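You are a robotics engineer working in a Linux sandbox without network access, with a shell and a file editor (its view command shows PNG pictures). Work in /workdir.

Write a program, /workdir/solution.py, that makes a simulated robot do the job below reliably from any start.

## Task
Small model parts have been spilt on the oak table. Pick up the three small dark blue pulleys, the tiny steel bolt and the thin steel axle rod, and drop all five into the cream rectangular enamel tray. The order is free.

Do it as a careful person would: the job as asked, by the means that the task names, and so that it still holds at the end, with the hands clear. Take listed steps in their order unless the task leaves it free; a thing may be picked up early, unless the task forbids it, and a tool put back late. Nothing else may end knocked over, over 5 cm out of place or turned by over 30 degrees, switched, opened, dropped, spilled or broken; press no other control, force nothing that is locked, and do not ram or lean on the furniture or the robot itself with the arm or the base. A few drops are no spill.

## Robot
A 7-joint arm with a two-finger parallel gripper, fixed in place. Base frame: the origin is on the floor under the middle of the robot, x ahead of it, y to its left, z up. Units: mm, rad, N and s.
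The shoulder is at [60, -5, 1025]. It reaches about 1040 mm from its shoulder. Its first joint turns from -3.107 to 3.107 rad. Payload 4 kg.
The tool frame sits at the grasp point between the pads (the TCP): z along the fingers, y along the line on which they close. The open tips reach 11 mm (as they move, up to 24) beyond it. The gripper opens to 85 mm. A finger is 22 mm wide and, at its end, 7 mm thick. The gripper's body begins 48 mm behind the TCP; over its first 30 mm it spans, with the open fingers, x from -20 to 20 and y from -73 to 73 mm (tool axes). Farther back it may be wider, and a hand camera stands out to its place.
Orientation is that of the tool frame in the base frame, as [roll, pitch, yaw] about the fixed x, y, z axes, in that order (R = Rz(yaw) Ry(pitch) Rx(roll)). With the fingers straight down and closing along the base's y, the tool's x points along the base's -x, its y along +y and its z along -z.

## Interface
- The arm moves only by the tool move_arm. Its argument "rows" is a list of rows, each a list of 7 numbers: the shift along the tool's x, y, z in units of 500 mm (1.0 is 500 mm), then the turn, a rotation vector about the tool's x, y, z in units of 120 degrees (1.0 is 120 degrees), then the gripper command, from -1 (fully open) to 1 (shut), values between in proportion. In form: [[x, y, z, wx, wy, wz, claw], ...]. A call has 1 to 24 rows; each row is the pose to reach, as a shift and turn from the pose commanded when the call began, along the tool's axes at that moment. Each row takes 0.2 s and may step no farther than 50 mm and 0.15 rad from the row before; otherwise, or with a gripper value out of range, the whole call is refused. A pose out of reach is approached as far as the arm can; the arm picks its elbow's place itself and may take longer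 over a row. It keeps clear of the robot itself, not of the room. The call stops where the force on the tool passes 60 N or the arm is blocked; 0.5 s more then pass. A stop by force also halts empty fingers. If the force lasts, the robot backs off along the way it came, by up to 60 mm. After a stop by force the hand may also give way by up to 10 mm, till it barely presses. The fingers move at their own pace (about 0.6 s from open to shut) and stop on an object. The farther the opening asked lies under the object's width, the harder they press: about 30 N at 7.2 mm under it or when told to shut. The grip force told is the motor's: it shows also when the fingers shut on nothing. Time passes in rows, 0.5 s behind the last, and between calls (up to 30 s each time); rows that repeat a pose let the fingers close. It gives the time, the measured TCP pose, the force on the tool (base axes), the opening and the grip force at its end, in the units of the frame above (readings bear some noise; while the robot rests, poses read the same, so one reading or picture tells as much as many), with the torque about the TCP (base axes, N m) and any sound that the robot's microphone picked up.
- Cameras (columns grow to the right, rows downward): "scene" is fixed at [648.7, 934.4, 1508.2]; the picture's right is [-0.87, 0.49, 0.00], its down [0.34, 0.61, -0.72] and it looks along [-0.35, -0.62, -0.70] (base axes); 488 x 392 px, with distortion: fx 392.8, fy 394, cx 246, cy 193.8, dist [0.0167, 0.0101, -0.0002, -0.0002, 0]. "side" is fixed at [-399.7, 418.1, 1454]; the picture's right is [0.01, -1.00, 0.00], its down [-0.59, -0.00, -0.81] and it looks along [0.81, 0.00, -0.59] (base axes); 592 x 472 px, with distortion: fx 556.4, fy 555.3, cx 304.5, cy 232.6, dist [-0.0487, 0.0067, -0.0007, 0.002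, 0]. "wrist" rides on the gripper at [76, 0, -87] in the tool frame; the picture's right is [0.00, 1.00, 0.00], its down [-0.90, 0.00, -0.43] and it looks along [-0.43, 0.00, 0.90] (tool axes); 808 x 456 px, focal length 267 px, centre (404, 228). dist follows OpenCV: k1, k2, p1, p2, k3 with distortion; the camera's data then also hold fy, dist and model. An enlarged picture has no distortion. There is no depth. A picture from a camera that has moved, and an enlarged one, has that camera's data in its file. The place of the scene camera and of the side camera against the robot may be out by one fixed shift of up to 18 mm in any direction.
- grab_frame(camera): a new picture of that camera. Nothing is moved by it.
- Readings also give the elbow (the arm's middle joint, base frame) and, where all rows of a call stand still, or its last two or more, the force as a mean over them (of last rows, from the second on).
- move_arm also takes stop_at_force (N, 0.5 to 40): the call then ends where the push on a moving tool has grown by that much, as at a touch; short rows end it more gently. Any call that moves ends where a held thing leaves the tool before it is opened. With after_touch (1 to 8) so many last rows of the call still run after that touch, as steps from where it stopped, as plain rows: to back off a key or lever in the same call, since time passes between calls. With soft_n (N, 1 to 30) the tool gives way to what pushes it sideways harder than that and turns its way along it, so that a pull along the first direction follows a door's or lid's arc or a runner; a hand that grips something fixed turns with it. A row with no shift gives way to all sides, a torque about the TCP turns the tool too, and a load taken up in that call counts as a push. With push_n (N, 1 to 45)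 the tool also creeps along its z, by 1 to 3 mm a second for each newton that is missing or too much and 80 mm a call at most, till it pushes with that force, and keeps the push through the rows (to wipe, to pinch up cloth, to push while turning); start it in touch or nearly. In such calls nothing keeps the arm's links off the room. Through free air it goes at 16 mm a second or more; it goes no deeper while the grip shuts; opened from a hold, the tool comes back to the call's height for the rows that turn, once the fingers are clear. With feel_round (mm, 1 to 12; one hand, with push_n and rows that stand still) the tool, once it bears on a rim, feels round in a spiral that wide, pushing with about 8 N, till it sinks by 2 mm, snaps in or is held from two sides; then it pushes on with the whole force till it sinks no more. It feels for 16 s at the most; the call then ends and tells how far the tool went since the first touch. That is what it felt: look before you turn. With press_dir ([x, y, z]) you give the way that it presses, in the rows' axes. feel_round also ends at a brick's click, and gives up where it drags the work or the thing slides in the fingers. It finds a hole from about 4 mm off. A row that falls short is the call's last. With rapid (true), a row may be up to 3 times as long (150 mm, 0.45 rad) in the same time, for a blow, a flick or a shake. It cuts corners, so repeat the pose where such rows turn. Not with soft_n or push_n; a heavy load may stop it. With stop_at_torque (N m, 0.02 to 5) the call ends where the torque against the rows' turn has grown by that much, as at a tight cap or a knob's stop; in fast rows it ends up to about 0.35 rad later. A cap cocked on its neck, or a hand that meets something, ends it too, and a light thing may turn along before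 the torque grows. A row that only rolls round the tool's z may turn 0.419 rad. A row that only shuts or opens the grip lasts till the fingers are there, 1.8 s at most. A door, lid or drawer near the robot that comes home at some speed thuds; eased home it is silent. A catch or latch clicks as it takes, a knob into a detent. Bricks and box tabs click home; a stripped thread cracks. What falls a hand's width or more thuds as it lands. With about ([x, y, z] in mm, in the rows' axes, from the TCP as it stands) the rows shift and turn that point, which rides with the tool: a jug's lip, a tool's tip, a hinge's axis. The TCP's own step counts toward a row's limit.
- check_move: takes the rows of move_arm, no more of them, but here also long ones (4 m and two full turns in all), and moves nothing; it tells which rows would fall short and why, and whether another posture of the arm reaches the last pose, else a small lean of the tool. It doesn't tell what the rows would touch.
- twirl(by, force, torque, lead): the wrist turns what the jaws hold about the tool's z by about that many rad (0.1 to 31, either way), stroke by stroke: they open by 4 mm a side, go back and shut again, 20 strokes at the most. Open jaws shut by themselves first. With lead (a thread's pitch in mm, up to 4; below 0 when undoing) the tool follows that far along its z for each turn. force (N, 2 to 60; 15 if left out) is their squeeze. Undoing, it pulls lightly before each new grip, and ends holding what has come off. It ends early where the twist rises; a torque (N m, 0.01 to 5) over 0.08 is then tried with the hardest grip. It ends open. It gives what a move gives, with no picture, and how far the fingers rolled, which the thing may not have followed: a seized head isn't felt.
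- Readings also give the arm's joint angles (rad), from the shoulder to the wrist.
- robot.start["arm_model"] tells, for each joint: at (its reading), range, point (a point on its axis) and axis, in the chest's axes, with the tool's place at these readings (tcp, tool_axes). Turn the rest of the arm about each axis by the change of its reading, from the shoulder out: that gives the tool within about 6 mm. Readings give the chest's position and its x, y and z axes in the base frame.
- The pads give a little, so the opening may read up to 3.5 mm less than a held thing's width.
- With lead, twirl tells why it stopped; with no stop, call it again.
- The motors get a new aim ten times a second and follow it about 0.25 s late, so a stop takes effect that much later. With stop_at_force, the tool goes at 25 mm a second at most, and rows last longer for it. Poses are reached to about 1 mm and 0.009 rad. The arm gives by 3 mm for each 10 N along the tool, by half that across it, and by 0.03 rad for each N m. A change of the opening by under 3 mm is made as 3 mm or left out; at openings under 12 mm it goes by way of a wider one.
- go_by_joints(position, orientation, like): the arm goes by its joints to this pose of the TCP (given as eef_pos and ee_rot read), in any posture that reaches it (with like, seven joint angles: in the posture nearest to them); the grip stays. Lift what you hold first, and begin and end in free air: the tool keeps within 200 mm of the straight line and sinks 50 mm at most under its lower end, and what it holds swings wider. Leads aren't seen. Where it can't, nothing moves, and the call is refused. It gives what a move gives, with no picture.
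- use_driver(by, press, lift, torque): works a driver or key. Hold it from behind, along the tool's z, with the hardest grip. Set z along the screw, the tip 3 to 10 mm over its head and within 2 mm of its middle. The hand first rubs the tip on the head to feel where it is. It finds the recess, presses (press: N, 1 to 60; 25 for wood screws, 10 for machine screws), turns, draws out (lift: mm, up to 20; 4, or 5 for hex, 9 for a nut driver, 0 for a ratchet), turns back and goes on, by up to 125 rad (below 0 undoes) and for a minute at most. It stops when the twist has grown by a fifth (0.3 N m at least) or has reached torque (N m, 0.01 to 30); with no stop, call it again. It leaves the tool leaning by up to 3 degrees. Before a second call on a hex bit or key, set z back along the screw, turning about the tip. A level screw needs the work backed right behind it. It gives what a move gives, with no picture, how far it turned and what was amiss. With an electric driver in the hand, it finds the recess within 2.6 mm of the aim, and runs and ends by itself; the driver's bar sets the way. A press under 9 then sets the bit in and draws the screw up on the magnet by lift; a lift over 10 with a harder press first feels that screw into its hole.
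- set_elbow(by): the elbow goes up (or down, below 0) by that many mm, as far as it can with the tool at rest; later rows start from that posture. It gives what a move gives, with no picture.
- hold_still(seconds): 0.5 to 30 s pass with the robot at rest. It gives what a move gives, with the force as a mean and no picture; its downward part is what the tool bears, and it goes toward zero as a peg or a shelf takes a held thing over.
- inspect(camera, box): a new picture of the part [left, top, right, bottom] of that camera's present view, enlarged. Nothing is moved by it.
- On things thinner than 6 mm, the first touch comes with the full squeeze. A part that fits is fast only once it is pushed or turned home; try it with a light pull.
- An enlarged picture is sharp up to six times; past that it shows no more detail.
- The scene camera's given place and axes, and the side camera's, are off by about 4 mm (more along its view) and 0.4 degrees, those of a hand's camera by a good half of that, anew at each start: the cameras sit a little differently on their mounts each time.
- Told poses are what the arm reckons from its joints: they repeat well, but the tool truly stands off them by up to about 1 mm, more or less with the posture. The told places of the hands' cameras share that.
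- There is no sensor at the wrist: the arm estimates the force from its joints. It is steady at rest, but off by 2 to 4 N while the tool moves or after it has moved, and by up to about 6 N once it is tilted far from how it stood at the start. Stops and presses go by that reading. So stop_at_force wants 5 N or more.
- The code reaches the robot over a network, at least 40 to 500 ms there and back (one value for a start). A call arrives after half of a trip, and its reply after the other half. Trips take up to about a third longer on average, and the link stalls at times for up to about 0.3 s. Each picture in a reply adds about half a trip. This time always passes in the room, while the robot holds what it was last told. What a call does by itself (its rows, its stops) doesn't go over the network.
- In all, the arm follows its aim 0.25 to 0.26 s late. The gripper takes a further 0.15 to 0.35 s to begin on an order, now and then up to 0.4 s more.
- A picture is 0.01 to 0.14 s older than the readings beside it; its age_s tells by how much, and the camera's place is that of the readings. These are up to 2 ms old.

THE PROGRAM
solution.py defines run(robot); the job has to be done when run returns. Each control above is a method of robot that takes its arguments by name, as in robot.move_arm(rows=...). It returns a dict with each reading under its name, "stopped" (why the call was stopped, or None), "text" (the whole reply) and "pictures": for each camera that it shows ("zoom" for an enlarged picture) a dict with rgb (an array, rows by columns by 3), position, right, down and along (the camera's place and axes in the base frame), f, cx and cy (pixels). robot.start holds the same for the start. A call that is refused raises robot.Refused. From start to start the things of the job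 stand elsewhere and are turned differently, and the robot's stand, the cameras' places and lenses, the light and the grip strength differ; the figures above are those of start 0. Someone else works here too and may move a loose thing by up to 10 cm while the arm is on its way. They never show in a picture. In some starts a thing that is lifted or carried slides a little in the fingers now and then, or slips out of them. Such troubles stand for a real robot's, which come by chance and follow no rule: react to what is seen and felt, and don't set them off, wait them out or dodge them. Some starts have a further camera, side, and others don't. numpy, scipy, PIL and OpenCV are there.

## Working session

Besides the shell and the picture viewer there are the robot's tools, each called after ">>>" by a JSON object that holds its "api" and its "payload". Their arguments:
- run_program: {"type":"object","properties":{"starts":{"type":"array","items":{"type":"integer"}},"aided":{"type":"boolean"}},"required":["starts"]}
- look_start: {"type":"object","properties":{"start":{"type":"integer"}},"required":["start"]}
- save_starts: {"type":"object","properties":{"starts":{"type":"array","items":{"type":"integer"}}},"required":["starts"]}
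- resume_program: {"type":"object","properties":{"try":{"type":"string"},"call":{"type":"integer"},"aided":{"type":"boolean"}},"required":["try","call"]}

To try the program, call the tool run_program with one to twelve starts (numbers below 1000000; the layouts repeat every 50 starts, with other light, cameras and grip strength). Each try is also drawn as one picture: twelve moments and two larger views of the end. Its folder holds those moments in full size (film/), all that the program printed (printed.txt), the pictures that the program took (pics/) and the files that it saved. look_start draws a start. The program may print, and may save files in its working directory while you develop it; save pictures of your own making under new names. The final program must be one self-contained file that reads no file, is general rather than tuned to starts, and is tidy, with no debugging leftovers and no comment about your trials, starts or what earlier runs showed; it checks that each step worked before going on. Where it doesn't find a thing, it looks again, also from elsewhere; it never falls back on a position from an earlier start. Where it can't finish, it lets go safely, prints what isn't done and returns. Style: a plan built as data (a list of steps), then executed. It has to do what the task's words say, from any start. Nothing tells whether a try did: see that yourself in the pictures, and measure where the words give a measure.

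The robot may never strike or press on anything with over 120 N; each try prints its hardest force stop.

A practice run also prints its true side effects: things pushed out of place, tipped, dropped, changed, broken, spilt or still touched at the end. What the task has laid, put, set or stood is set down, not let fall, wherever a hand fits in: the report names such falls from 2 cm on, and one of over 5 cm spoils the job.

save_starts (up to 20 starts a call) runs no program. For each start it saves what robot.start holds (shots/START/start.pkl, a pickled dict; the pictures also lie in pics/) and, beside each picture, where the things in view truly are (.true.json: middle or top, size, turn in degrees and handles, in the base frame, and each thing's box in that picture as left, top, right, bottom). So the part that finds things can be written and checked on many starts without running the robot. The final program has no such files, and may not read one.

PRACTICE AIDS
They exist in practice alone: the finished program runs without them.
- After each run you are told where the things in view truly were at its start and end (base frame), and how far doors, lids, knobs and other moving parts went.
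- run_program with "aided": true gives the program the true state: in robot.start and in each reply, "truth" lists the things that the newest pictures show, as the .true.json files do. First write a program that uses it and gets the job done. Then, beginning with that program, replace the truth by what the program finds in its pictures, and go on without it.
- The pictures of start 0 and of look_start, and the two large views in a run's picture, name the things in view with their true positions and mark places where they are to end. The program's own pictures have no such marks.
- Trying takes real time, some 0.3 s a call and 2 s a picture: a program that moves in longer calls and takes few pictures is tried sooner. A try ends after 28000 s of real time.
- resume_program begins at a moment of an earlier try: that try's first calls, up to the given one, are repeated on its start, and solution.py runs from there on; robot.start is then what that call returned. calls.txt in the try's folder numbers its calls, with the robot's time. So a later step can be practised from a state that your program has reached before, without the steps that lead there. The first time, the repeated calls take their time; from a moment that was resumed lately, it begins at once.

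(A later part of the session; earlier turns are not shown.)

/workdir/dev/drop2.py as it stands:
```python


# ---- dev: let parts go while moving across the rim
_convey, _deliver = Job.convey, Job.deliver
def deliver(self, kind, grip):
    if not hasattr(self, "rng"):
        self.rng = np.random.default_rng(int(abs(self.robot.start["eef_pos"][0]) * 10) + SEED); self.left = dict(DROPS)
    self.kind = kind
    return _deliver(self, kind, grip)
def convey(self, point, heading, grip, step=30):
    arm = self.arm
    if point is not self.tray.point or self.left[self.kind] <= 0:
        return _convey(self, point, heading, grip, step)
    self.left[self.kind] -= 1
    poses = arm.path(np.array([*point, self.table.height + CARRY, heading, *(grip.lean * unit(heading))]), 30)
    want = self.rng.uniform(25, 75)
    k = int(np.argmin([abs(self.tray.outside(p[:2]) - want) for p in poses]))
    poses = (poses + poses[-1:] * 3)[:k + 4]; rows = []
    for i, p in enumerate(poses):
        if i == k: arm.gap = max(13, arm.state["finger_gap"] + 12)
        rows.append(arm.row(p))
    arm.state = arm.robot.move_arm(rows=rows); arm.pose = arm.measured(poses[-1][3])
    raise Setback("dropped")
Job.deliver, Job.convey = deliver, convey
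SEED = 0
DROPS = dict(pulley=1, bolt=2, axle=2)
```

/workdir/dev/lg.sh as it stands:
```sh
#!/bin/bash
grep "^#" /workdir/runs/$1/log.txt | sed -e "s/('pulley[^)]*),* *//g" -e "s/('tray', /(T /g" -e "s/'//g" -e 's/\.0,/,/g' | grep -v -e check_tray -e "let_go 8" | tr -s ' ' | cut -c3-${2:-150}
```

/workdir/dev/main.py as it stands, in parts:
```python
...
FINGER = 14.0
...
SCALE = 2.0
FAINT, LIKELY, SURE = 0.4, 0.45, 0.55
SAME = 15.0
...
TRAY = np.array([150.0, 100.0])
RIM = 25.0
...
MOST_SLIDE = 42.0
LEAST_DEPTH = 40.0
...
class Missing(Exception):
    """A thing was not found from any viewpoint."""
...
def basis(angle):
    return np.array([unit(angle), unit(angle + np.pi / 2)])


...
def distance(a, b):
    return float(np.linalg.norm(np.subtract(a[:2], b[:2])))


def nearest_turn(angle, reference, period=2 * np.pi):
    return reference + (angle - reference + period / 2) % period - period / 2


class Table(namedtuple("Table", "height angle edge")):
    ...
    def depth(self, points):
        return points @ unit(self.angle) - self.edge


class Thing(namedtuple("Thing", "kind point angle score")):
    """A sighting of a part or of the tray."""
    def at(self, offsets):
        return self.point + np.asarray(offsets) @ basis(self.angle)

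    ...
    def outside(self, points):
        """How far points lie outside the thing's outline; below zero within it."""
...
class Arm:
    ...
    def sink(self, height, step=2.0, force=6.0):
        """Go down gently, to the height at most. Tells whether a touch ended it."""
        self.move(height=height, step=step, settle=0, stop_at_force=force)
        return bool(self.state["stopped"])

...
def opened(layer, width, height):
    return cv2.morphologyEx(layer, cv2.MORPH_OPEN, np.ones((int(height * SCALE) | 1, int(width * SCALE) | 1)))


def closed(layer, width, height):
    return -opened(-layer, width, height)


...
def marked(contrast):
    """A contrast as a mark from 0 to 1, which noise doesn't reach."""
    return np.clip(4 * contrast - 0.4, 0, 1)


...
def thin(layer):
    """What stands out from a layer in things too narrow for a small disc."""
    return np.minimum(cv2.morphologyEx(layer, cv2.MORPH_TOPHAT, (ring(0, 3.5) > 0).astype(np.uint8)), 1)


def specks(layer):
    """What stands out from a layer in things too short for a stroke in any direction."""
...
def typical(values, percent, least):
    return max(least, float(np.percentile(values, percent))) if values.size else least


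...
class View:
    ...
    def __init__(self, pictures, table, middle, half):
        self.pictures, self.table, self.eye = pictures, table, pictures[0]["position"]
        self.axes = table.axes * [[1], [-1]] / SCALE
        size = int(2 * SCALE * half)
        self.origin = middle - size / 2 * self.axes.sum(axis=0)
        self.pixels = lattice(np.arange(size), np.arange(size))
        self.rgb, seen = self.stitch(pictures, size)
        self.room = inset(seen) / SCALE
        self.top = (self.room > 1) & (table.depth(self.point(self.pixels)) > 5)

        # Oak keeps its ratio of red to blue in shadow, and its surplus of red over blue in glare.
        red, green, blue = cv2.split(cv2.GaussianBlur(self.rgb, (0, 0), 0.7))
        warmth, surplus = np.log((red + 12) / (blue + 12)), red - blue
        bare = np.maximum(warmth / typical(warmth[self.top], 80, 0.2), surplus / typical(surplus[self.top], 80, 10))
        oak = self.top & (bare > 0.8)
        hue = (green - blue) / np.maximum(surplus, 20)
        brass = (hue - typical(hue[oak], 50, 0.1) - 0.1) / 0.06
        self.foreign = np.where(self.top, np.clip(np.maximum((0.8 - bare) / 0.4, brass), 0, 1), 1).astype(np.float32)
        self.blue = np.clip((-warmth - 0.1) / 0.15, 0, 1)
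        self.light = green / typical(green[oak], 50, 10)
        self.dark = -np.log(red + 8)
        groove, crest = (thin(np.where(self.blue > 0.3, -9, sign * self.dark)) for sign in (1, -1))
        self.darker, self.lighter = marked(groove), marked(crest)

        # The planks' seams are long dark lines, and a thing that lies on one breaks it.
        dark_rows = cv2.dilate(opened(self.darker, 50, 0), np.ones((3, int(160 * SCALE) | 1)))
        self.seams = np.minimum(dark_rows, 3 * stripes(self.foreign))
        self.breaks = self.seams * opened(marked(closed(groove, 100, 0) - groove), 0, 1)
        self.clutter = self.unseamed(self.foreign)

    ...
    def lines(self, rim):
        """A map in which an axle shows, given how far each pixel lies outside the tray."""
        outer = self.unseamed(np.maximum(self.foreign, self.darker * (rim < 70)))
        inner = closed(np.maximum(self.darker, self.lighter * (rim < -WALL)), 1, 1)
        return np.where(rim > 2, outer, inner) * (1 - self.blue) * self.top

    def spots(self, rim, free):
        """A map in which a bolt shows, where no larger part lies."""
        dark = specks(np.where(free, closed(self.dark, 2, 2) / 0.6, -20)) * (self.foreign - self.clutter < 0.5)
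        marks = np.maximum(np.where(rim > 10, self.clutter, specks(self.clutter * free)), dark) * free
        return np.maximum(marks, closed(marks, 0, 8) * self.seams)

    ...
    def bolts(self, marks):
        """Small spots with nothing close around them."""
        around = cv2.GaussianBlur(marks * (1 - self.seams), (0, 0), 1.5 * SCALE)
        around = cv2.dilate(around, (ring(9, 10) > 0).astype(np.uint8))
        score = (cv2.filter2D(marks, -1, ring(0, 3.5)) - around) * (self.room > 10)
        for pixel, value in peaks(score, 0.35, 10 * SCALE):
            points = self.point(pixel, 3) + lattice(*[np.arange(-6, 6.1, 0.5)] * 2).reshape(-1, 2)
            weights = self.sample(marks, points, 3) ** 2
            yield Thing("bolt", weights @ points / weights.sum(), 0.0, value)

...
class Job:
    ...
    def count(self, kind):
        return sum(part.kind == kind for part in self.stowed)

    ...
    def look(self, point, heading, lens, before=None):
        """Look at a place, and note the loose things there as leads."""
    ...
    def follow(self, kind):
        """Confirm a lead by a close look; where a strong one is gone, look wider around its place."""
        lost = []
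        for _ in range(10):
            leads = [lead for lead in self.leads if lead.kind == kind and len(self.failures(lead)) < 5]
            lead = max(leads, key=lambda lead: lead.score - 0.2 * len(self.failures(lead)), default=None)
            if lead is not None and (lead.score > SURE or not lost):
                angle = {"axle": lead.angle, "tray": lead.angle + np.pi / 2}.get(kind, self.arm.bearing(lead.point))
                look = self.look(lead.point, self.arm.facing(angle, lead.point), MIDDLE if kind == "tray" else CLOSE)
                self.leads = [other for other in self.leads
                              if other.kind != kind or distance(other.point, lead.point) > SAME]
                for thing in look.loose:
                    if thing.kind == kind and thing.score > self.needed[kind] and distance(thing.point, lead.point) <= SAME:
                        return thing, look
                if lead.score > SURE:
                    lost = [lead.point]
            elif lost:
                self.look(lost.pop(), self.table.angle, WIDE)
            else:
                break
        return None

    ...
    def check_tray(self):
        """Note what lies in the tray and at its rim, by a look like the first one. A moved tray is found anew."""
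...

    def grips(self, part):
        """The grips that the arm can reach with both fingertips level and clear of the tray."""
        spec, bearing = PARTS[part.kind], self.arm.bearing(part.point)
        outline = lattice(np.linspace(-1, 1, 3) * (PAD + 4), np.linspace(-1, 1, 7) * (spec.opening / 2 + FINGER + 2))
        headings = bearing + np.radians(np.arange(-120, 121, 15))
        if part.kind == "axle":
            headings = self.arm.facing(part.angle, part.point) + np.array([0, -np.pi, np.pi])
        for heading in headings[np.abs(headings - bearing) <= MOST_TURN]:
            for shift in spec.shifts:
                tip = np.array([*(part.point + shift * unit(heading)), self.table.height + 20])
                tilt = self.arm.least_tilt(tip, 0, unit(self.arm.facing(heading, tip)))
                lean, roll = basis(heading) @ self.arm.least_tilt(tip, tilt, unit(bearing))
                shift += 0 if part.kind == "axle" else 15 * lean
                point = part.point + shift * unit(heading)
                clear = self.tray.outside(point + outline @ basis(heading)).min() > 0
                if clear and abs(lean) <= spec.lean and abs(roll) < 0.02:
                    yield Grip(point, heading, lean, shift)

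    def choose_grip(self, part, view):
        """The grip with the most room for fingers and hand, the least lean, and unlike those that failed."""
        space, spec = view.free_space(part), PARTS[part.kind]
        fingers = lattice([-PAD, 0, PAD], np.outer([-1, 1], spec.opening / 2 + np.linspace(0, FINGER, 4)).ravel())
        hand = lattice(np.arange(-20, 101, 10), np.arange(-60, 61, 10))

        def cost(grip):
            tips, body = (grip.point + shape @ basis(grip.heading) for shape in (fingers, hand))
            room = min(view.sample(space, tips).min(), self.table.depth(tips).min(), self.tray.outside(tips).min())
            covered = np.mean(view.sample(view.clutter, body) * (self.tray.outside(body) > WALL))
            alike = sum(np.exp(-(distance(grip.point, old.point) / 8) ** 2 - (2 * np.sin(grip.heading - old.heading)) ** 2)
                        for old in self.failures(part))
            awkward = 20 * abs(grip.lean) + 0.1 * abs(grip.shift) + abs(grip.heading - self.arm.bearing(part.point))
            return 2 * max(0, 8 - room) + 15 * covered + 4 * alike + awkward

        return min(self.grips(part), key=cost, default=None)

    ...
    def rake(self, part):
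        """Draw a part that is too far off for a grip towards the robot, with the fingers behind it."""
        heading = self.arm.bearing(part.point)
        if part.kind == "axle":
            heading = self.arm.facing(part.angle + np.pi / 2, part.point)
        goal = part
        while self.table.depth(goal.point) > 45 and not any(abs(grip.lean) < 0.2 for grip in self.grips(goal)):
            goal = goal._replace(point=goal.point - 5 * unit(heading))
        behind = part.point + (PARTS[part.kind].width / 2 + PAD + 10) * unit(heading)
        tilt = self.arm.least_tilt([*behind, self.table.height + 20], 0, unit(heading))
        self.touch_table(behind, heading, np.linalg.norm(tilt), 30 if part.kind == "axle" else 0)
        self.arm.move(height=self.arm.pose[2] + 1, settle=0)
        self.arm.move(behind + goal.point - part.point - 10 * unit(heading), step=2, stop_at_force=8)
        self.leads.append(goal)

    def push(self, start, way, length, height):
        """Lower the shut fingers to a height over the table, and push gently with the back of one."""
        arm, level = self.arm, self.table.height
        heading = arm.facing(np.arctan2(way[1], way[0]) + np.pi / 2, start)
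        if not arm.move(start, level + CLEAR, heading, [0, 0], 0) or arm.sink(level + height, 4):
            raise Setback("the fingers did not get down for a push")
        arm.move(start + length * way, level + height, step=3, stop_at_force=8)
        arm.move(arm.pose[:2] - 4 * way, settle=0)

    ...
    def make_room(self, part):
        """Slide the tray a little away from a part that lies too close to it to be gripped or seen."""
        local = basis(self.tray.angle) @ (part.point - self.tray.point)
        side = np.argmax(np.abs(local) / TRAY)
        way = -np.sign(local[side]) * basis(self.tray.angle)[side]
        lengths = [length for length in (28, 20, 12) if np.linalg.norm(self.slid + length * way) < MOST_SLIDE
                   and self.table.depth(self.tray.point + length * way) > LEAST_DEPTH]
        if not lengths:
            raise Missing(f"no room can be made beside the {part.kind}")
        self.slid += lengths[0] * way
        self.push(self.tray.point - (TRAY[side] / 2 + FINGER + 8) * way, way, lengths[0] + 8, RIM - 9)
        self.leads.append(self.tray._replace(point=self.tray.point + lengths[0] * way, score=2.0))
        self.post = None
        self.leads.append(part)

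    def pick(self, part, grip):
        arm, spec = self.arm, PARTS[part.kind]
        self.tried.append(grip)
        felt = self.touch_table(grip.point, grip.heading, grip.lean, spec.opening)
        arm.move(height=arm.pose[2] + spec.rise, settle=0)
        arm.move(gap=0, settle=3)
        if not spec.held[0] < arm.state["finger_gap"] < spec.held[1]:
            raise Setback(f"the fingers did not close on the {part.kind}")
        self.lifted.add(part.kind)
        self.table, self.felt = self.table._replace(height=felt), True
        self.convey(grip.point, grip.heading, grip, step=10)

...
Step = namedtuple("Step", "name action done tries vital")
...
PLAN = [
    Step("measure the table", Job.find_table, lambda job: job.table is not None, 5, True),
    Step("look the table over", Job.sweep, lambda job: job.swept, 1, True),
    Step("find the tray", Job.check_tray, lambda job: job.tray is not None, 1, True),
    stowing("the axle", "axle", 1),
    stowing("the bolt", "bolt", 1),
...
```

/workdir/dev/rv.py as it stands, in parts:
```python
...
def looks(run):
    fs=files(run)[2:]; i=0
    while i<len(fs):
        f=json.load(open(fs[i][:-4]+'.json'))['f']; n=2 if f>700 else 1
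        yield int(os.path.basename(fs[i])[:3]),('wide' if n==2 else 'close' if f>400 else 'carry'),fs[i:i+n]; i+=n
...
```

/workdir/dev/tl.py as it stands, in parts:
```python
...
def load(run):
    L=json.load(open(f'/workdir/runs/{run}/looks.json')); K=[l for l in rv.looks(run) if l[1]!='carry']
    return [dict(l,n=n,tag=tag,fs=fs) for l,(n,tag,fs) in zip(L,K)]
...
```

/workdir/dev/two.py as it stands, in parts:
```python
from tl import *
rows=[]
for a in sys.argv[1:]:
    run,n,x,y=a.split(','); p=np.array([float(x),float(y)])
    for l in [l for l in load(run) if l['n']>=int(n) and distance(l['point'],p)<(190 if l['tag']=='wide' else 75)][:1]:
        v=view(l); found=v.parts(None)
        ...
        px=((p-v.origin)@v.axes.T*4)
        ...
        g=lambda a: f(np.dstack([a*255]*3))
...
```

View /workdir/v/b.png

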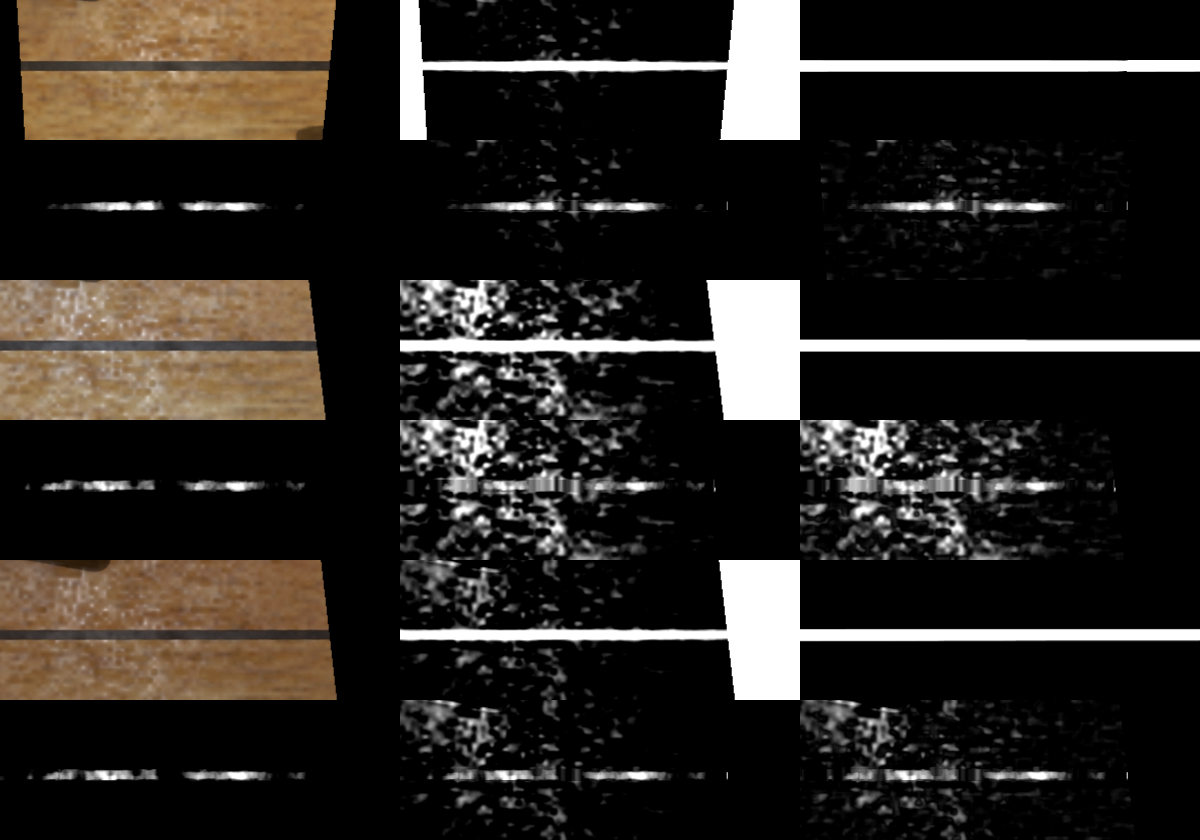

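```bash
cd /workdir; cp dev/main.py dev/main_v5.py; python3 - <<'E'
s=open('dev/main.py').read()
s=s.replace("""        # The planks' seams are long dark lines, and a thing that lies on one breaks it.
""","""        # The planks' seams are long dark lines. A thing that lies on one breaks it, unlike glare or shadow,
        # both in its ratio to the oak and in its difference from it.
""")
s=s.replace("""        self.breaks = self.seams * opened(marked(closed(groove, 100, 0) - groove), 0, 1)
""","""        gaps = [closed(line, 100, 0) - line for line in (groove, thin(-1.5 * red / typical(red[oak], 50, 10)))]
        self.breaks = self.seams * opened(marked(np.minimum(*gaps)), 0, 1)
""")
open('dev/main.py','w').write(s)
E
python3 dev/two.py 019_start58,21,295,815 019_start53,3,330,785 019_start52,3,330,785; time python3 dev/t8.py axle bolt
```

```text
27 close [('bolt', 308.0, 803.0, 0, 0.65), ('bolt', 266.0, 845.0, 0, 0.49), ('bolt', 296.0, 815.0, 0, 0.4)]
9 wide [('bolt', 344.0, 773.0, 0, 0.66), ('bolt', 298.0, 818.0, 0, 0.36)]
9 wide [('bolt', 341.0, 769.0, 0, 0.57), ('bolt', 296.0, 814.0, 0, 0.55)]
start26 axle free 0.86: 83(0,0.1,-0) 65(0,0.2,0) 78(0,0.4,1) 77(0,0.1,1) 85(0,0.1,1) 74(0,0.8,0) 80(0,0.6,-0) 87(0,0.1,1)
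start28 axle free 0.81: 88(0,0.1,-0) 78(0,0.1,0) 76(0,0.3,1) 78(0,0.0,1) 89(0,0.0,1) 71(0,0.4,0) 83(0,0.5,-0) 84(0,0.1,0)
start29 axle free 0.97: 93(0,0.3,-0) 90(0,0.2,0) 87(0,0.2,0) 91(0,0.1,0) 91(0,0.0,0) 95(0,0.2,0) 90(0,0.1,-0) 91(0,-0.0,0)
start69 axle free 0.84: 99(0,-0.0,0) 89(0,0.0,0) 81(0,0.2,1) 85(0,-0.1,1) 90(0,-0.0,1) 86(0,0.2,-0) 91(0,0.2,0) 80(0,-0.0,0)
start71 axle free 0.87: 90(0,-0.3,0) 77(0,-0.3,0) 77(0,-0.1,1) 83(0,-0.1,1) 84(0,-0.1,1) 77(0,-0.1,0) 72(0,0.1,0) 84(0,-0.1,1)
start72 axle free 0.92: 87(0,0.4,0) 77(0,0.3,0) 78(0,0.2,0) 85(0,0.1,1) 90(0,0.0,1) 82(0,0.3,0) 89(0,0.3,-0) 88(0,0.0,0)
start74 axle free 0.87: 85(0,0.3,-0) 78(0,0.4,-0) 86(0,0.2,0) 83(0,0.1,1) 89(0,0.0,1) 85(0,0.3,-0) 88(0,0.4,-0) 85(0,0.2,0)
start76 axle free 0.82: 95(0,-0.0,-0) 86(0,-0.0,1) 82(0,0.7,1) 78(0,0.4,2) 87(0,0.1,1) 80(0,0.8,1) 87(0,0.6,-0) 83(0,-0.0,1)
start51 axle free 0.89: 86(0,0.5,0) 62(0,0.3,0) 85(0,0.6,1) 85(-3,0.4,2) 82(0,-0.0,1) 89(0,1.3,1) 84(0,0.6,-1) 77(0,0.1,0)
start52 axle free 0.82: 91(0,0.2,-0) 82(0,0.2,-0) 81(0,0.2,0) 79(0,-0.1,1) 90(0,0.1,0) 89(0,0.3,-0) 91(0,0.3,-0) 91(0,0.0,0)
start53 axle free 0.94: 94(0,0.2,0) 81(0,0.3,0) 77(0,0.2,1) 79(0,0.1,1) 84(0,0.1,1) 78(0,0.3,-0) 91(0,0.3,-0) 85(0,0.1,0)
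start54 axle free 0.77: 79(0,0.1,0) 72(0,0.1,0) 76(0,0.3,0) 77(0,0.1,1) 88(0,0.1,1) 73(0,0.3,1) 80(0,0.2,-0) 81(0,-0.0,0)
start56 axle free 0.93: 100(0,-0.1,0) 86(0,-0.1,0) 85(0,0.1,1) 86(0,-0.0,1) 92(0,-0.0,0) 90(0,0.1,0) 90(0,0.2,-0) 91(0,-0.0,0)
start57 axle free 0.90: 96(0,-0.0,-0) 79(0,0.0,0) 81(0,0.1,0) 87(0,0.0,1) 90(0,0.1,0) 78(0,0.1,-0) 90(0,0.3,-0) 91(0,0.0,0)
start59 axle free 0.80: 99(0,0.3,0) 71(0,0.1,1) 81(0,0.2,0) 83(0,0.1,1) 88(0,0.2,1) 90(0,0.4,0) 82(0,0.3,-0) 88(0,0.1,0)
start26 bolt free 0.96: 75(0,0.4) 86(0,0.5) 81(0,0.1) 90(0,1.1) 86(0,-0.5) 91(0,1.1)
start28 bolt free 0.89: 84(0,-0.3) 78(0,-0.2) 93(0,-0.3) 89(0,0.4) 94(0,-0.7) 89(0,1.3)
start29 bolt free 0.94: 68(0,-0.5) 65(-1,-0.4) 88(0,-0.4) 73(0,0.7) 85(0,-0.7) 85(0,0.9)
start69 bolt free 0.95: 70(-1,-0.6) 75(-1,-0.3) 83(0,-0.2) 82(0,0.7) 90(0,-0.3) 74(0,0.8)
start71 bolt free 0.93: -- -- 77(0,0.4) 90(0,0.9) 86(0,-0.2) 91(0,0.9)
start72 bolt free 0.97: 62(0,-0.4) 72(0,-0.1) 82(0,-0.7) 82(0,1.4) 84(0,-1.1) 81(0,1.2)
start74 bolt free 0.94: 72(0,-0.2) 71(0,-0.1) 90(0,-0.8) 83(0,1.1) 90(0,-1.2) 80(0,0.5)
start76 bolt free 0.94: 77(0,0.2) 87(0,0.4) 79(0,-0.2) 92(0,1.1) 81(0,-0.4) 86(0,1.1)
start51 bolt free 0.91: 90(0,0.5) 90(0,0.7) 89(0,-0.1) 92(0,1.0) 83(0,-0.2) 81(0,1.1)
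start52 bolt free 0.81: 80(0,-0.4) 73(0,-0.5) 91(0,-0.4) 86(0,0.4) 91(0,-0.8) 88(0,0.6)
start53 bolt free 0.87: 88(0,0.4) 92(0,0.5) 77(0,0.3) 94(0,0.9) 90(0,-0.7) 93(0,1.2)
start54 bolt free 0.96: 85(0,0.5) 90(0,0.6) 89(0,-0.1) 94(0,1.0) 89(0,-0.4) 91(0,1.4)
start56 bolt free 0.93: 77(-1,-0.8) 72(0,-0.5) 86(0,-0.9) 88(0,0.7) 93(0,-1.7) 85(0,0.3)
start57 bolt free 0.97: 73(0,0.4) 71(0,0.3) 79(0,0.4) 80(0,0.6) 83(0,0.5) 88(0,0.7)
start58 bolt free 0.98: 68(0,-0.5) -- 82(0,-0.7) 64(0,1.3) 90(0,-1.7) 80(0,0.8)
start59 bolt free 0.96: 66(0,-0.2) 69(0,-0.2) 77(0,-0.6) 74(0,0.8) 88(0,-1.0) 81(0,-0.0)
real	3m1.551s
user	5m50.091s
sys	0m4.247s
```

```bash
cd /workdir; sed -i 's/around = cv2.GaussianBlur(marks \* (1 - self.seams), (0, 0), 1.5 \* SCALE)/around = cv2.GaussianBlur(marks, (0, 0), 1.5 * SCALE)/' dev/main.py; python3 dev/two.py 019_start58,21,295,815 019_start53,3,330,785 019_start52,3,330,785; time python3 dev/t8.py bolt
```

```text
27 close [('bolt', 308.0, 803.0, 0, 0.4)]
9 wide [('bolt', 344.0, 773.0, 0, 0.63)]
9 wide [('bolt', 341.0, 769.0, 0, 0.5)]
start26 bolt free 0.96: 68(0,0.4) 84(0,0.5) 74(0,0.1) 88(0,1.1) 85(0,-0.5) 77(0,1.3)
start28 bolt free 0.89: 83(0,-0.3) 75(0,-0.2) 83(0,-0.3) 83(0,0.4) 91(0,-0.7) 71(0,1.6)
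start29 bolt free 0.94: 65(0,-0.5) 59(0,-0.5) 85(0,-0.4) 69(0,0.7) 85(0,-0.7) 65(0,1.2)
start69 bolt free 0.95: 62(-1,-0.6) 66(-1,-0.3) 77(0,-0.3) 79(0,0.7) 77(0,-0.3) 65(0,1.0)
start71 bolt free 0.93: -- -- 39(0,0.4) 75(0,0.9) 70(0,-0.2) 87(0,0.9)
start72 bolt free 0.95: 39(0,-0.4) 45(0,-0.1) 60(0,-0.7) 57(0,1.4) 74(0,-1.1) 63(0,1.7)
start74 bolt free 0.94: 72(0,-0.2) 67(0,-0.1) 89(0,-0.8) 83(0,1.1) 90(0,-1.2) 64(0,0.7)
start76 bolt free 0.94: 75(0,0.2) 81(0,0.4) 71(0,-0.2) 88(0,1.1) 77(0,-0.4) 73(0,1.2)
start51 bolt free 0.91: 89(0,0.5) 85(0,0.7) 79(0,-0.1) 90(0,1.0) 75(0,-0.2) 81(0,1.1)
start52 bolt free 0.81: 79(0,-0.4) 73(0,-0.5) 89(0,-0.4) 79(0,0.4) 88(0,-0.9) 71(0,0.7)
start53 bolt free 0.87: 85(0,0.4) 87(0,0.5) 77(0,0.3) 92(0,0.9) 85(0,-0.7) 79(0,1.2)
start54 bolt free 0.96: 83(0,0.5) 68(0,0.6) 79(0,-0.1) 86(0,1.0) 60(0,-0.4) 82(0,1.4)
start56 bolt free 0.93: 77(-1,-0.8) 61(0,-0.5) 79(0,-0.9) 84(0,0.6) 92(0,-1.7) 69(0,0.5)
start57 bolt free 0.97: 66(0,0.4) 63(0,0.3) 76(0,0.4) 80(0,0.6) 82(0,0.5) 78(0,0.8)
start58 bolt free 0.98: 37(0,-0.5) -- 81(0,-0.7) -- 89(0,-1.7) 63(0,1.0)
start59 bolt free 0.96: 46(0,-0.2) 49(0,-0.2) 68(0,-0.6) 60(0,0.8) 83(0,-1.0) 71(0,0.0)
real	1m13.189s
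user	2m17.823s
sys	0m2.675s
```

```bash
cd /workdir; python3 - <<'E'
s=open('dev/main.py').read()
s=s.replace("around = cv2.GaussianBlur(marks, (0, 0), 1.5 * SCALE)","around = cv2.GaussianBlur(marks * (1 - self.seams), (0, 0), 1.5 * SCALE)")
s=s.replace("""        marks = np.maximum(np.where(rim > 10, self.clutter, specks(self.clutter * free)), dark) * free
""","""        plain = (rim > 10) & (self.seams < 0.5)
        marks = np.maximum(np.where(plain, self.clutter, specks(self.clutter * free)), dark) * free
""")
open('dev/main.py','w').write(s)
E
python3 dev/two.py 019_start58,21,295,815 019_start53,3,330,785 019_start52,3,330,785; time python3 dev/t8.py bolt
```

```text
27 close []
9 wide [('bolt', 344.0, 773.0, 0, 0.56)]
9 wide [('bolt', 341.0, 769.0, 0, 0.39)]
start26 bolt free 0.96: 75(0,0.4) 86(0,0.5) 80(0,0.2) 91(0,1.1) 86(0,-0.5) 91(0,1.1)
start28 bolt free 0.89: 84(0,-0.3) 77(0,-0.2) 93(0,-0.3) 88(0,0.3) 94(0,-0.7) 89(0,1.3)
start29 bolt free 0.94: 67(0,-0.5) 65(-1,-0.5) 87(0,-0.4) 73(0,0.7) 85(0,-0.7) 85(0,0.9)
start69 bolt free 0.95: 70(-1,-0.6) 74(-1,-0.3) 83(0,-0.2) 81(0,0.6) 90(0,-0.3) 74(0,0.8)
start71 bolt free 0.93: -- -- 77(0,0.6) 88(0,0.8) 85(0,0.1) 91(0,0.9)
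start72 bolt free 0.97: 44(0,-0.8) 55(0,-0.7) 70(0,-0.3) 74(0,1.0) 83(0,-1.1) 81(0,1.2)
start74 bolt free 0.94: 72(0,-0.2) 71(0,-0.1) 90(0,-0.8) 83(0,1.1) 90(0,-1.2) 80(0,0.5)
start76 bolt free 0.94: 77(0,0.2) 87(0,0.4) 79(0,-0.2) 91(0,1.1) 81(0,-0.4) 86(0,1.1)
start51 bolt free 0.91: 90(0,0.5) 90(0,0.7) 89(0,-0.1) 92(0,1.0) 83(0,-0.2) 81(0,1.1)
start52 bolt free 0.81: 80(0,-0.4) 73(0,-0.5) 90(0,-0.4) 86(0,0.3) 91(0,-0.8) 88(0,0.6)
start53 bolt free 0.87: 88(0,0.4) 92(0,0.5) 77(0,0.3) 94(0,0.9) 90(0,-0.7) 93(0,1.2)
start54 bolt free 0.96: 84(0,0.6) 79(0,0.4) 89(0,-0.1) 93(0,0.9) 89(0,-0.3) 91(0,1.4)
start56 bolt free 0.93: 77(-1,-0.8) 72(0,-0.5) 86(0,-0.9) 88(0,0.7) 93(0,-1.7) 85(0,0.2)
start57 bolt free 0.97: 73(0,0.4) 71(0,0.2) 79(0,0.4) 80(0,0.6) 83(0,0.5) 88(0,0.7)
start58 bolt free 0.98: 69(0,-0.5) -- 82(0,-0.7) 65(0,0.6) 90(0,-1.7) 80(0,0.8)
start59 bolt free 0.96: 64(0,-0.2) 69(0,-0.3) 73(0,-0.5) 74(0,0.7) 87(0,-1.0) 81(0,-0.0)
real	1m14.274s
user	2m19.051s
sys	0m2.829s
```

```bash
cd /workdir; cat > dev/nudge.py <<'E'


# ---- dev: one short nudge of the tray after the first part
def nudge(job):
    job.check_tray()
    tray = job.tray
    part = Thing("bolt", tray.at([0, -60]), 0, 1)
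    way = basis(tray.angle)[1]
    job.push(tray.point - (TRAY[1] / 2 + FINGER + 8) * way, way, 20, RIM - 9)
    job.swept = "nudged"
PLAN[4:] = [Step("nudge", nudge, lambda job: job.swept == "nudged", 1, False)]
E
cat dev/main.py dev/nudge.py dev/log.py > solution.py; (python3 dev/t7.py 08_ 09_ 10_ 12_ 14_ 15_ > v/t7.txt 2>&1 &); echo started
```

```text
started
```

>>> {"api": "run_program", "payload": {"starts": [51], "aided": true}}

```text
start 51: the program ran to its end; ended at 99 s after 49 calls; force stops 0; side effects: none; picture: runs/020_start51/film.png
truly, at the start (base frame, mm): small blue pulley middle [374.0, 523.0, 765.0], turned 83.0 degrees; enamel parts tray middle [432.0, 277.0, 772.0], turned 67.0 degrees; small blue pulley middle [717.0, 89.0, 765.0], turned -121.0 degrees; small blue pulley middle [198.0, 477.0, 765.0], turned -79.0 degrees; medium steel axle middle [563.0, 253.0, 762.0], turned 125.0 degrees; brass flywheel middle [541.0, 513.0, 764.0], turned -45.0 degrees; medium perforated strip middle [611.0, 400.0, 761.0], turned -41.0 degrees; grease brush middle [482.0, 626.0, 765.0], turned -37.0 degrees
truly, at the end (base frame, mm): small blue pulley middle [374.0, 523.0, 765.0], turned 83.0 degrees; enamel parts tray middle [468.0, 359.0, 772.0], turned 66.0 degrees; small blue pulley middle [717.0, 89.0, 765.0], turned -121.0 degrees; small blue pulley middle [198.0, 477.0, 765.0], turned -79.0 degrees; small steel bolt middle [752.0, 184.0, 764.0], turned -9.0 degrees; medium steel axle middle [486.0, 346.0, 766.0], turned 156.0 degrees; brass flywheel middle [541.0, 513.0, 764.0], turned -45.0 degrees; medium perforated strip middle [611.0, 400.0, 761.0], turned -41.0 degrees; tie-on ticket middle [614.0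, 513.0, 760.0], turned 160.0 degrees; grease brush middle [482.0, 626.0, 765.0], turned -37.0 degrees; red thread middle [699.0, 486.0, 763.0]; grease tin lid middle [537.0, 693.0, 779.0], turned -45.0 degrees; grease tin middle [537.0, 693.0, 771.0], turned -45.0 degrees; knurled brush cap middle [772.0, 338.0, 814.0], turned -45.0 degrees; electric motor shaft middle [771.0, 337.0, 792.0], turned to 0.0 degrees (shut 0.0, open 360.0); hard felt polishing block middle [403.0, 743.0, 771.0], turned -30.0 degrees
truly, parts that move: electric motor shaft turns from 0 (shut) to 360 (open) degrees: 0 at the start, 0 to 0 on the way, 0 at the end; electric motor reversing lever turns from 0 (shut) to 28 (open) degrees: 0 at the start, 0 to 0 on the way, 0 at the end; nickel motor reversing lever turns from 0 (shut) to 24 (open) degrees: -0 at the start, -0 to -0 on the way, -0 at the end; red motor reversing lever turns from 0 (shut) to 16 (open) degrees: -0 at the start, -0 to -0 on the way, -0 at the end; brown motor brake lever turns from 0 (shut) to 20 (open) degrees: -0 at the start, -0 to -0 on the way, -0 at the end; red motor brake lever turns from 0 (shut) to 14 (open) degrees: -0 at the start, -0 to -0 on the way, -0 at the end; nickel motor brake lever turns from 0 (shut) to 20 (open) degrees: -0 at the start, -0 to -0 on the way, -0 at the end
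All five parts are seen lying in the tray.
```

```bash
cd /workdir; dev/lg.sh 020_start51; python3 - <<'E'
import json
R=json.load(open('runs/019_start51/looks.json'))
for i,r in enumerate(R):
    for t in r['truth']:
        if 'tray' in t['name']: print(i,t['centre'],t['yaw'],t.get('tilt'))
E
```

```text
look 8 [110. 732.] 450 [] 
look 11 [337. 506.] 450 [] 
look 14 [564. 281.] 450 [(T 436, 278, 0.81), (axle, 565, 254, 0.91)] 
look 17 [791. 55.] 450 [(bolt, 754, 184, 0.92)] 
look 19 [436. 278.] 330 [(T 433, 275, 0.85)] 
look 21 [565. 254.] 235 [(axle, 564, 254, 0.9)] 
pick [axle, [564.18, 254.25], -2.53, 0.9] [[564.18, 254.25], 0.61, 0, 0]
deliver axle [[564.18, 254.25], 0.61, 0, 0]
look 32 [436. 278.] 330 [(T 455, 362, 1.08)] 
look 34 [455. 362.] 330 [(T 454, 362, 1.06)] 
look 40 [455. 362.] 330 [(axle, 473, 347, 0.59)] cmp
look 42 [455. 362.] 330 [] cmp
let_go 1
0 [432.0, 277.0, 772.0] 67.0 0
1 [432.0, 277.0, 772.0] 67.0 0
2 [432.0, 277.0, 772.0] 67.0 0
3 [432.0, 277.0, 772.0] 67.0 0
4 [432.0, 277.0, 772.0] 67.0 0
5 [432.0, 277.0, 772.0] 67.0 0
6 [474.0, 330.0, 772.0] 65.0 0
7 [474.0, 330.0, 772.0] 65.0 0
8 [474.0, 330.0, 772.0] 65.0 0
9 [474.0, 330.0, 772.0] 65.0 0
10 [474.0, 330.0, 772.0] 65.0 0
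11 [474.0, 330.0, 772.0] 65.0 0
12 [454.0, 341.0, 772.0] 65.0 0
13 [454.0, 341.0, 772.0] 65.0 0
14 [454.0, 341.0, 772.0] 65.0 0
15 [454.0, 341.0, 772.0] 65.0 0
16 [454.0, 341.0, 772.0] 65.0 0
17 [446.0, 345.0, 772.0] 65.0 0
18 [446.0, 345.0, 772.0] 65.0 0
19 [446.0, 345.0, 772.0] 65.0 0
20 [446.0, 345.0, 772.0] 65.0 0
21 [446.0, 345.0, 772.0] 65.0 0
22 [446.0, 345.0, 772.0] 65.0 0
23 [446.0, 345.0, 772.0] 65.0 0
24 [446.0, 345.0, 772.0] 65.0 0
25 [446.0, 345.0, 772.0] 65.0 0
26 [446.0, 345.0, 772.0] 65.0 0
27 [446.0, 345.0, 772.0] 65.0 0
```

```bash
cd /workdir; grep -A7 "^# make_room" runs/019_start58/log.txt | cut -c1-170 | head -40; cat v/t7.txt; grep -h "stopped in row" runs/01[3789]_*/log.txt | awk '{for(i=1;i<=NF;i++) if($i=="gap"){z=$(i-1); gsub(/[\[\]]/,"",z); if (z=="") z=$(i-2); print int(z/5)*5}}' | sort -n | uniq -c
```

```text
# make_room ['bolt', [527.1, 348.76], 0.0, 0.87]
78 t157.0 rows 13 claw 1.00  [485.  323.7 903.3] gap 0.0 f [ 2.3 -1.4  1.1] 
79 t160.9 rows 24 claw 1.00 F [484.7 323.7 846.1] gap 0.0 f [ 0.4 -3.6 -2.7] stopped in row 17: the force on the tool changed by as much as was asked; the commanded pose 
# let_go 1
80 t162.8 rows 4 claw 0.69  [484.6 323.7 846. ] gap 12.9 f [ 0.4 -3.6 -2.7] 
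# check_tray
81 t163.8 rows 2 claw 0.69  [484.8 323.2 903.5] gap 12.9 f [-1.  -3.6 -1.6] 
82 t167.3 rows 14 claw 0.69  [474.6 358.7 999.4] gap 12.9 f [-0.8 -2.9 -2.9] 
--
# make_room ['bolt', [526.98, 348.84], 0.0, 0.83]
84 t172.0 rows 13 claw 1.00  [483.9 323.1 902.5] gap 0.0 f [-0.1 -2.7 -1. ] 
85 t177.4 rows 24 claw 1.00 F [484.4 323.  807.2] gap 0.0 f [ 0.7 -1.5  0.1] 
86 t178.4 rows 2 claw 1.00 F [484.8 323.2 799.5] gap 0.0 f [ 1.3 -0.6 -0.1] 
87 t180.7 rows 8 claw 1.00 F [479.6 342.6 799.5] gap 0.0 f [-2.  -4.7 -1. ] 
88 t181.5 rows 1 claw 1.00  [480.3 338.9 799.2] gap 0.0 f [-0.2 -1.7 -1.8] 
# check_tray
89 t182.7 rows 3 claw 1.00  [479.8 338.4 903.4] gap 0.0 f [ 1.3 -1.5 -2.8] 
--
# make_room ['bolt', [527.14, 352.53], 0.0, 0.84]
# let_go 1
94 t194.2 rows 4 claw 0.69  [478.1 329.6 905.5] gap 12.9 f [-0.6 -0.6  0. ] 
95 t195.6 rows 4 claw 0.69  [ 478.   329.4 1024.3] gap 12.9 f [ 0.6 -2.7 -1.3] 
96 t197.9 rows 8 claw 0.69  [286.4 454.2 904.6] gap 12.9 f [ 0.7 -3.6 -2.2] 
# look 97 [308. 497.] 235 [('pulley', 309.0, 497.0, 0.91)] 
# pick ['pulley', [309.37, 497.49], 0.0, 0.91] [[309.37, 497.49], 1.11, 0.0, 0.0]
98 t200.6 rows 3 claw 0.01  [309.5 497.6 902.7] gap 42.0 f [ 0.8 -3.7 -0.5] 
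--
# make_room ['bolt', [519.73, 354.01], 0.0, 0.76]
# let_go 1
160 t331.8 rows 4 claw 0.63  [ 489.1  323.7 1023.7] gap 15.9 f [ 0.7 -2.7 -1.4] 
# let_go 1
161 t332.8 rows 2 claw 0.63  [ 489.1  323.7 1023.2] gap 15.9 f [ 0.6 -2.7 -1.4] 
    192 780
     23 785
     11 790
      3 795
      1 820
     11 825
      1 845
```

```bash
cd /workdir; grep -B3 -A2 -E " (82[0-9]|79[0-9])\.[0-9]? *\] gap.*stopped in row" runs/01[3789]_*/log.txt | cut -c6-130 | grep -E "stopped|#" | head -60
```

```text
013_start4/log.txt-# deliver pulley [[823.24, 134.3], 0.17, 0.15, -3.8]
013_start4/log.txt:66 t151.7 rows 5 claw 1.00  [737.4 172.  827.3] gap 0.0 f [-0.8  1.1  0.8] stopped in row 5: the held thin
013_start4/log.txt-# let_go 1
013_start9/log.txt-# deliver pulley [[711.66, 229.42], 0.34, 0.0, 0.0]
013_start9/log.txt:67 t127.5 rows 7 claw 1.00  [549.4 315.8 827. ] gap 0.0 f [ 2.9  0.7 -1.1] stopped in row 5: the held thin
013_start9/log.txt-# let_go 1
013_start9/log.txt-78 t148.9 rows 24 claw 0.01 F [549.3 226.2 782.5] gap 41.9 f [1.2 0.6 1.5] stopped in row 24: the force on
013_start9/log.txt:81 t153.2 rows 6 claw 1.00  [549.5 224.9 824.9] gap 0.0 f [ 2.3  0.2 -0.3] stopped in row 5: the held thin
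013_start9/log.txt-# let_go 1
017_start123/log.txt-# deliver bolt [[674.43, 413.23], 0.59, 0.05, 0.71]
017_start123/log.txt:82 t154.1 rows 3 claw 1.00  [542.2 336.  827.3] gap 0.0 f [-0.5 -0.4  0.8] stopped in row 3: the held th
017_start123/log.txt-# let_go 1
017_start123/log.txt-91 t173.9 rows 22 claw 0.60 F [686.8 202.2 783. ] gap 17.2 f [-1.2 -0.4  2. ] stopped in row 22: the for
017_start123/log.txt:94 t178.2 rows 6 claw 1.00  [687.  202.  826.8] gap 0.0 f [-1.7 -0.6 -0.2] stopped in row 6: the held th
017_start123/log.txt-# let_go 1
017_start123/log.txt-# deliver axle [[690.99, 216.55], 1.39, 0.0, 16]
017_start123/log.txt:106 t200.2 rows 5 claw 1.00  [618.9 299.8 827.2] gap 0.0 f [-1.9 -0.5  0.2] stopped in row 5: the held t
017_start123/log.txt-# let_go 1
017_start124/log.txt-105 t208.1 rows 22 claw 0.60 F [760.9 103.1 783.9] gap 17.2 f [-0.8 -0.5  0.1] stopped in row 22: the fo
017_start124/log.txt:108 t212.3 rows 6 claw 1.00  [760.3 103.6 826.7] gap 0.0 f [-0.1 -0.5 -0.7] stopped in row 6: the held t
017_start124/log.txt-# let_go 1
017_start124/log.txt-# deliver axle [[760.55, 90.85], 0.83, 0.0, -8]
017_start124/log.txt:132 t258.0 rows 6 claw 1.00  [522.7 362.6 827.4] gap 0.0 f [ 0.5  0.  -1.1] stopped in row 4: the held t
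017_start124/log.txt-# let_go 1
017_start75/log.txt-# let_go 8.0
017_start75/log.txt:85 t171.4 rows 9 claw 1.00 F [444.5 310.7 794.4] gap 3.6 f [-2.1  0.   0.8] stopped in row 9: the force o
017_start75/log.txt-# check_tray
018_start51/log.txt-# let_go 8.0
018_start51/log.txt:124 t243.6 rows 9 claw 1.00 F [462.3 313.1 796.9] gap 0.0 f [-0.5 -0.6  0.2] stopped in row 8: the held t
018_start51/log.txt-# check_tray
018_start51/log.txt-# pick ['bolt', [531.97, 482.42], 0.0, 0.52] [[531.97, 482.42], -1.3, 0.0, 0.0]
018_start51/log.txt:269 t500.3 rows 22 claw 0.44 F [532.1 482.2 791.5] gap 24.0 f [-0.4  0.4  2.8] stopped in row 18: the for
018_start51/log.txt-# pick ['bolt', [532.01, 482.62], 0.0, 0.52] [[532.01, 482.62], 0.8, 0.0, 0.0]
018_start51/log.txt:278 t520.4 rows 22 claw 0.44 F [531.9 482.8 791.6] gap 24.0 f [ 0.5 -2.   2.9] stopped in row 17: the for
018_start51/log.txt-# pick ['bolt', [532.34, 482.34], 0.0, 0.48] [[532.34, 482.34], 0.01, 0.0, 0.0]
018_start51/log.txt:287 t538.6 rows 22 claw 0.44 F [532.3 482.7 791.3] gap 24.0 f [ 0.  -2.9  3.2] stopped in row 17: the for
018_start51/log.txt-# pick ['bolt', [532.67, 482.57], 0.0, 0.5] [[535.21, 478.27], -1.04, 0.0, 5.0]
018_start51/log.txt:296 t560.0 rows 22 claw 0.44 F [536.4 478.6 791.5] gap 24.0 f [-1.  -2.9  2. ] stopped in row 19: the for
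018_start51/log.txt-# pick ['bolt', [532.05, 482.38], 0.0, 0.52] [[533.29, 487.22], 1.32, 0.0, 5.0]
018_start51/log.txt:307 t583.0 rows 22 claw 0.44 F [533.7 487.2 791.6] gap 24.0 f [ 0.5 -0.5 -0.1] stopped in row 18: the for
018_start53/log.txt-92 t205.8 rows 22 claw 0.44 F [693.1 356.8 784.8] gap 24.4 f [-2.1 -0.1  2. ] stopped in row 21: the forc
018_start53/log.txt:95 t210.9 rows 6 claw 1.00  [693.7 356.7 828.2] gap 0.0 f [ 0.  -0.7  0.1] stopped in row 6: the held thi
018_start53/log.txt-# let_go 1
018_start54/log.txt-# pick ['bolt', [562.3, 514.85], 0.0, 0.45] [[562.3, 514.85], 0.8, 0.0, 0.0]
018_start54/log.txt:284 t545.7 rows 22 claw 0.44 F [561.  514.3 791.7] gap 24.1 f [-0.5  0.3  0.8] stopped in row 17: the for
018_start54/log.txt-# pick ['bolt', [562.85, 514.51], 0.0, 0.42] [[562.85, 514.51], -1.3, 0.0, 0.0]
018_start54/log.txt:293 t566.0 rows 22 claw 0.44 F [562.7 514.6 791.2] gap 24.1 f [ 0.8  1.  -0.2] stopped in row 19: the for
018_start54/log.txt-# pick ['bolt', [563.46, 514.63], 0.0, 0.46] [[563.46, 514.63], 0.01, 0.0, 0.0]
018_start54/log.txt:302 t587.2 rows 22 claw 0.44 F [562.8 515.  791.5] gap 24.1 f [0.5 0.  0. ] stopped in row 18: the force 
018_start54/log.txt-# pick ['bolt', [563.33, 514.99], 0.0, 0.44] [[563.33, 514.99], -1.3, 0.0, 0.0]
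018_start54/log.txt:311 t608.5 rows 22 claw 0.44 F [562.9 514.1 791.2] gap 24.1 f [-0.3  0.   1. ] stopped in row 18: the for
018_start54/log.txt-# pick ['bolt', [562.54, 515.08], 0.0, 0.47] [[558.18, 517.53], 2.63, 0.0, 5.0]
018_start54/log.txt:320 t631.5 rows 22 claw 0.44 F [557.6 517.2 790.4] gap 24.1 f [0.3 2.6 0.4] stopped in row 19: the force 
018_start56/log.txt-# deliver bolt [[691.96, 94.76], 0.67, 0.0, 0.0]
018_start56/log.txt:95 t196.6 rows 8 claw 1.00  [573.9 328.  828.2] gap 0.0 f [-0.5  0.7  0.5] stopped in row 6: the held thi
018_start56/log.txt-# let_go 1
019_start52/log.txt-# deliver pulley [[332.17, 493.52], 1.07, 0.0, 0.0]
019_start52/log.txt:304 t690.6 rows 5 claw 1.00  [397.5 475.4 825.4] gap 0.0 f [-0.7  0.3 -0.9] stopped in row 5: the held th
019_start52/log.txt-# let_go 1
019_start56/log.txt-80 t178.3 rows 22 claw 0.60 F [544.  454.8 784.2] gap 16.8 f [-1.4 -0.7  1.8] stopped in row 21: the forc
```

```bash
cd /workdir; python3 - <<'E'
s=open('dev/main.py').read()
def rep(a,b):
    global s
    assert s.count(a)==1,(s.count(a),a)
    s=s.replace(a,b)
rep("FAINT, LIKELY, SURE = 0.4, 0.45, 0.55","FAINT, LIKELY, SURE, STRONG = 0.4, 0.45, 0.55, 0.7")
rep("""                for thing in look.loose:
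                    if thing.kind == kind and thing.score > self.needed[kind] and distance(thing.point, lead.point) <= SAME:
""","""                least = FAINT if lead.score > STRONG else self.needed[kind]
                for thing in look.loose:
                    if thing.kind == kind and thing.score > least and distance(thing.point, lead.point) <= SAME:
""")
rep("def grips(self, part):","def grips(self, part, tray):")
rep("""        headings = bearing + np.radians(np.arange(-120, 121, 15))
""","""        headings = nearest_turn(tray.angle + np.radians(np.arange(0, 360, 15)), bearing)
""")
rep("clear = self.tray.outside(point + outline @ basis(heading)).min() > 0","clear = tray.outside(point + outline @ basis(heading)).min() > 0")
rep("return min(self.grips(part), key=cost, default=None)","return min(self.grips(part, self.tray), key=cost, default=None)")
rep("""        while self.table.depth(goal.point) > 45 and not any(abs(grip.lean) < 0.2 for grip in self.grips(goal)):
""","""        while self.table.depth(goal.point) > 45 and all(abs(grip.lean) > 0.2 for grip in self.grips(goal, self.tray)):
""")
rep("or arm.sink(level + height, 4):","or arm.sink(level + height, 4, 9):")
a=s.index('        """Slide the tray a little away'); b=s.index("    def pick(self")
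s=s[:a]+'''        """Slide the tray just far enough away from a part that lies too close to it to be gripped or seen."""
        tray = self.tray
        local = basis(tray.angle) @ (part.point - tray.point)
        side = np.argmax(np.abs(local) / TRAY)
        way = -np.sign(local[side]) * basis(tray.angle)[side]
        lengths = [length for length in range(8, 27, 2) if np.linalg.norm(self.slid + length * way) < MOST_SLIDE
                   and self.table.depth(tray.point + length * way) > LEAST_DEPTH]
        if not lengths:
            raise Missing(f"no room can be made beside the {part.kind}")
        length = next((length for length in lengths
                       if any(self.grips(part, tray._replace(point=tray.point + (length - 3) * way)))), lengths[-1])
        self.push(tray.point - (TRAY[side] / 2 + FINGER + 8) * way, way, length + 12, RIM - 9)
        self.slid += length * way
        self.leads += [tray._replace(point=tray.point + length * way, score=2.0), part]
        self.post = None

'''+s[b:]
open('dev/main.py','w').write(s)
E
cat v/t7.txt
```

```text
(no output)
```

```bash
cd /workdir; sed -i 's/^DROPS = .*/DROPS = dict(pulley=1, bolt=2, axle=1)/; s/^SEED = .*/SEED = 1/' dev/drop2.py; cat dev/main.py dev/drop2.py dev/aid.py dev/log.py > solution.py; sleep 200; cat v/t7.txt
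```

```text
376
bolt T 146 C38 C44 C47 C57 C57 C60 C60 W63 C64 W65 C65 W67 C67 C68 C69 C70 C70 C71 W72 C73 C74 C74 C74 C75 C75 C77 C77 W77
bolt F 73 C64 C60 C59 W58 W56 C55 W53 C52 W52 W51 W51 W50 W49 C49 C48 W48 W46 W46 C45 C45 W45 W44 W44 W44 W43 W43 W42 W41
axle T 94 C0 C0 W0 W0 W44 W51 W52 C54 C56 C56 C57 C57 C58 W59 C61 W61 C63 C63 C63 C64 C65 C67 C68 W68 C70 C73 C73 W73
axle F 19 C41 C39 C39 C38 C36 W34 C33 C33 W33 C33 W32 C32 W31 C31 C30 W30 W30 C30 W30
```

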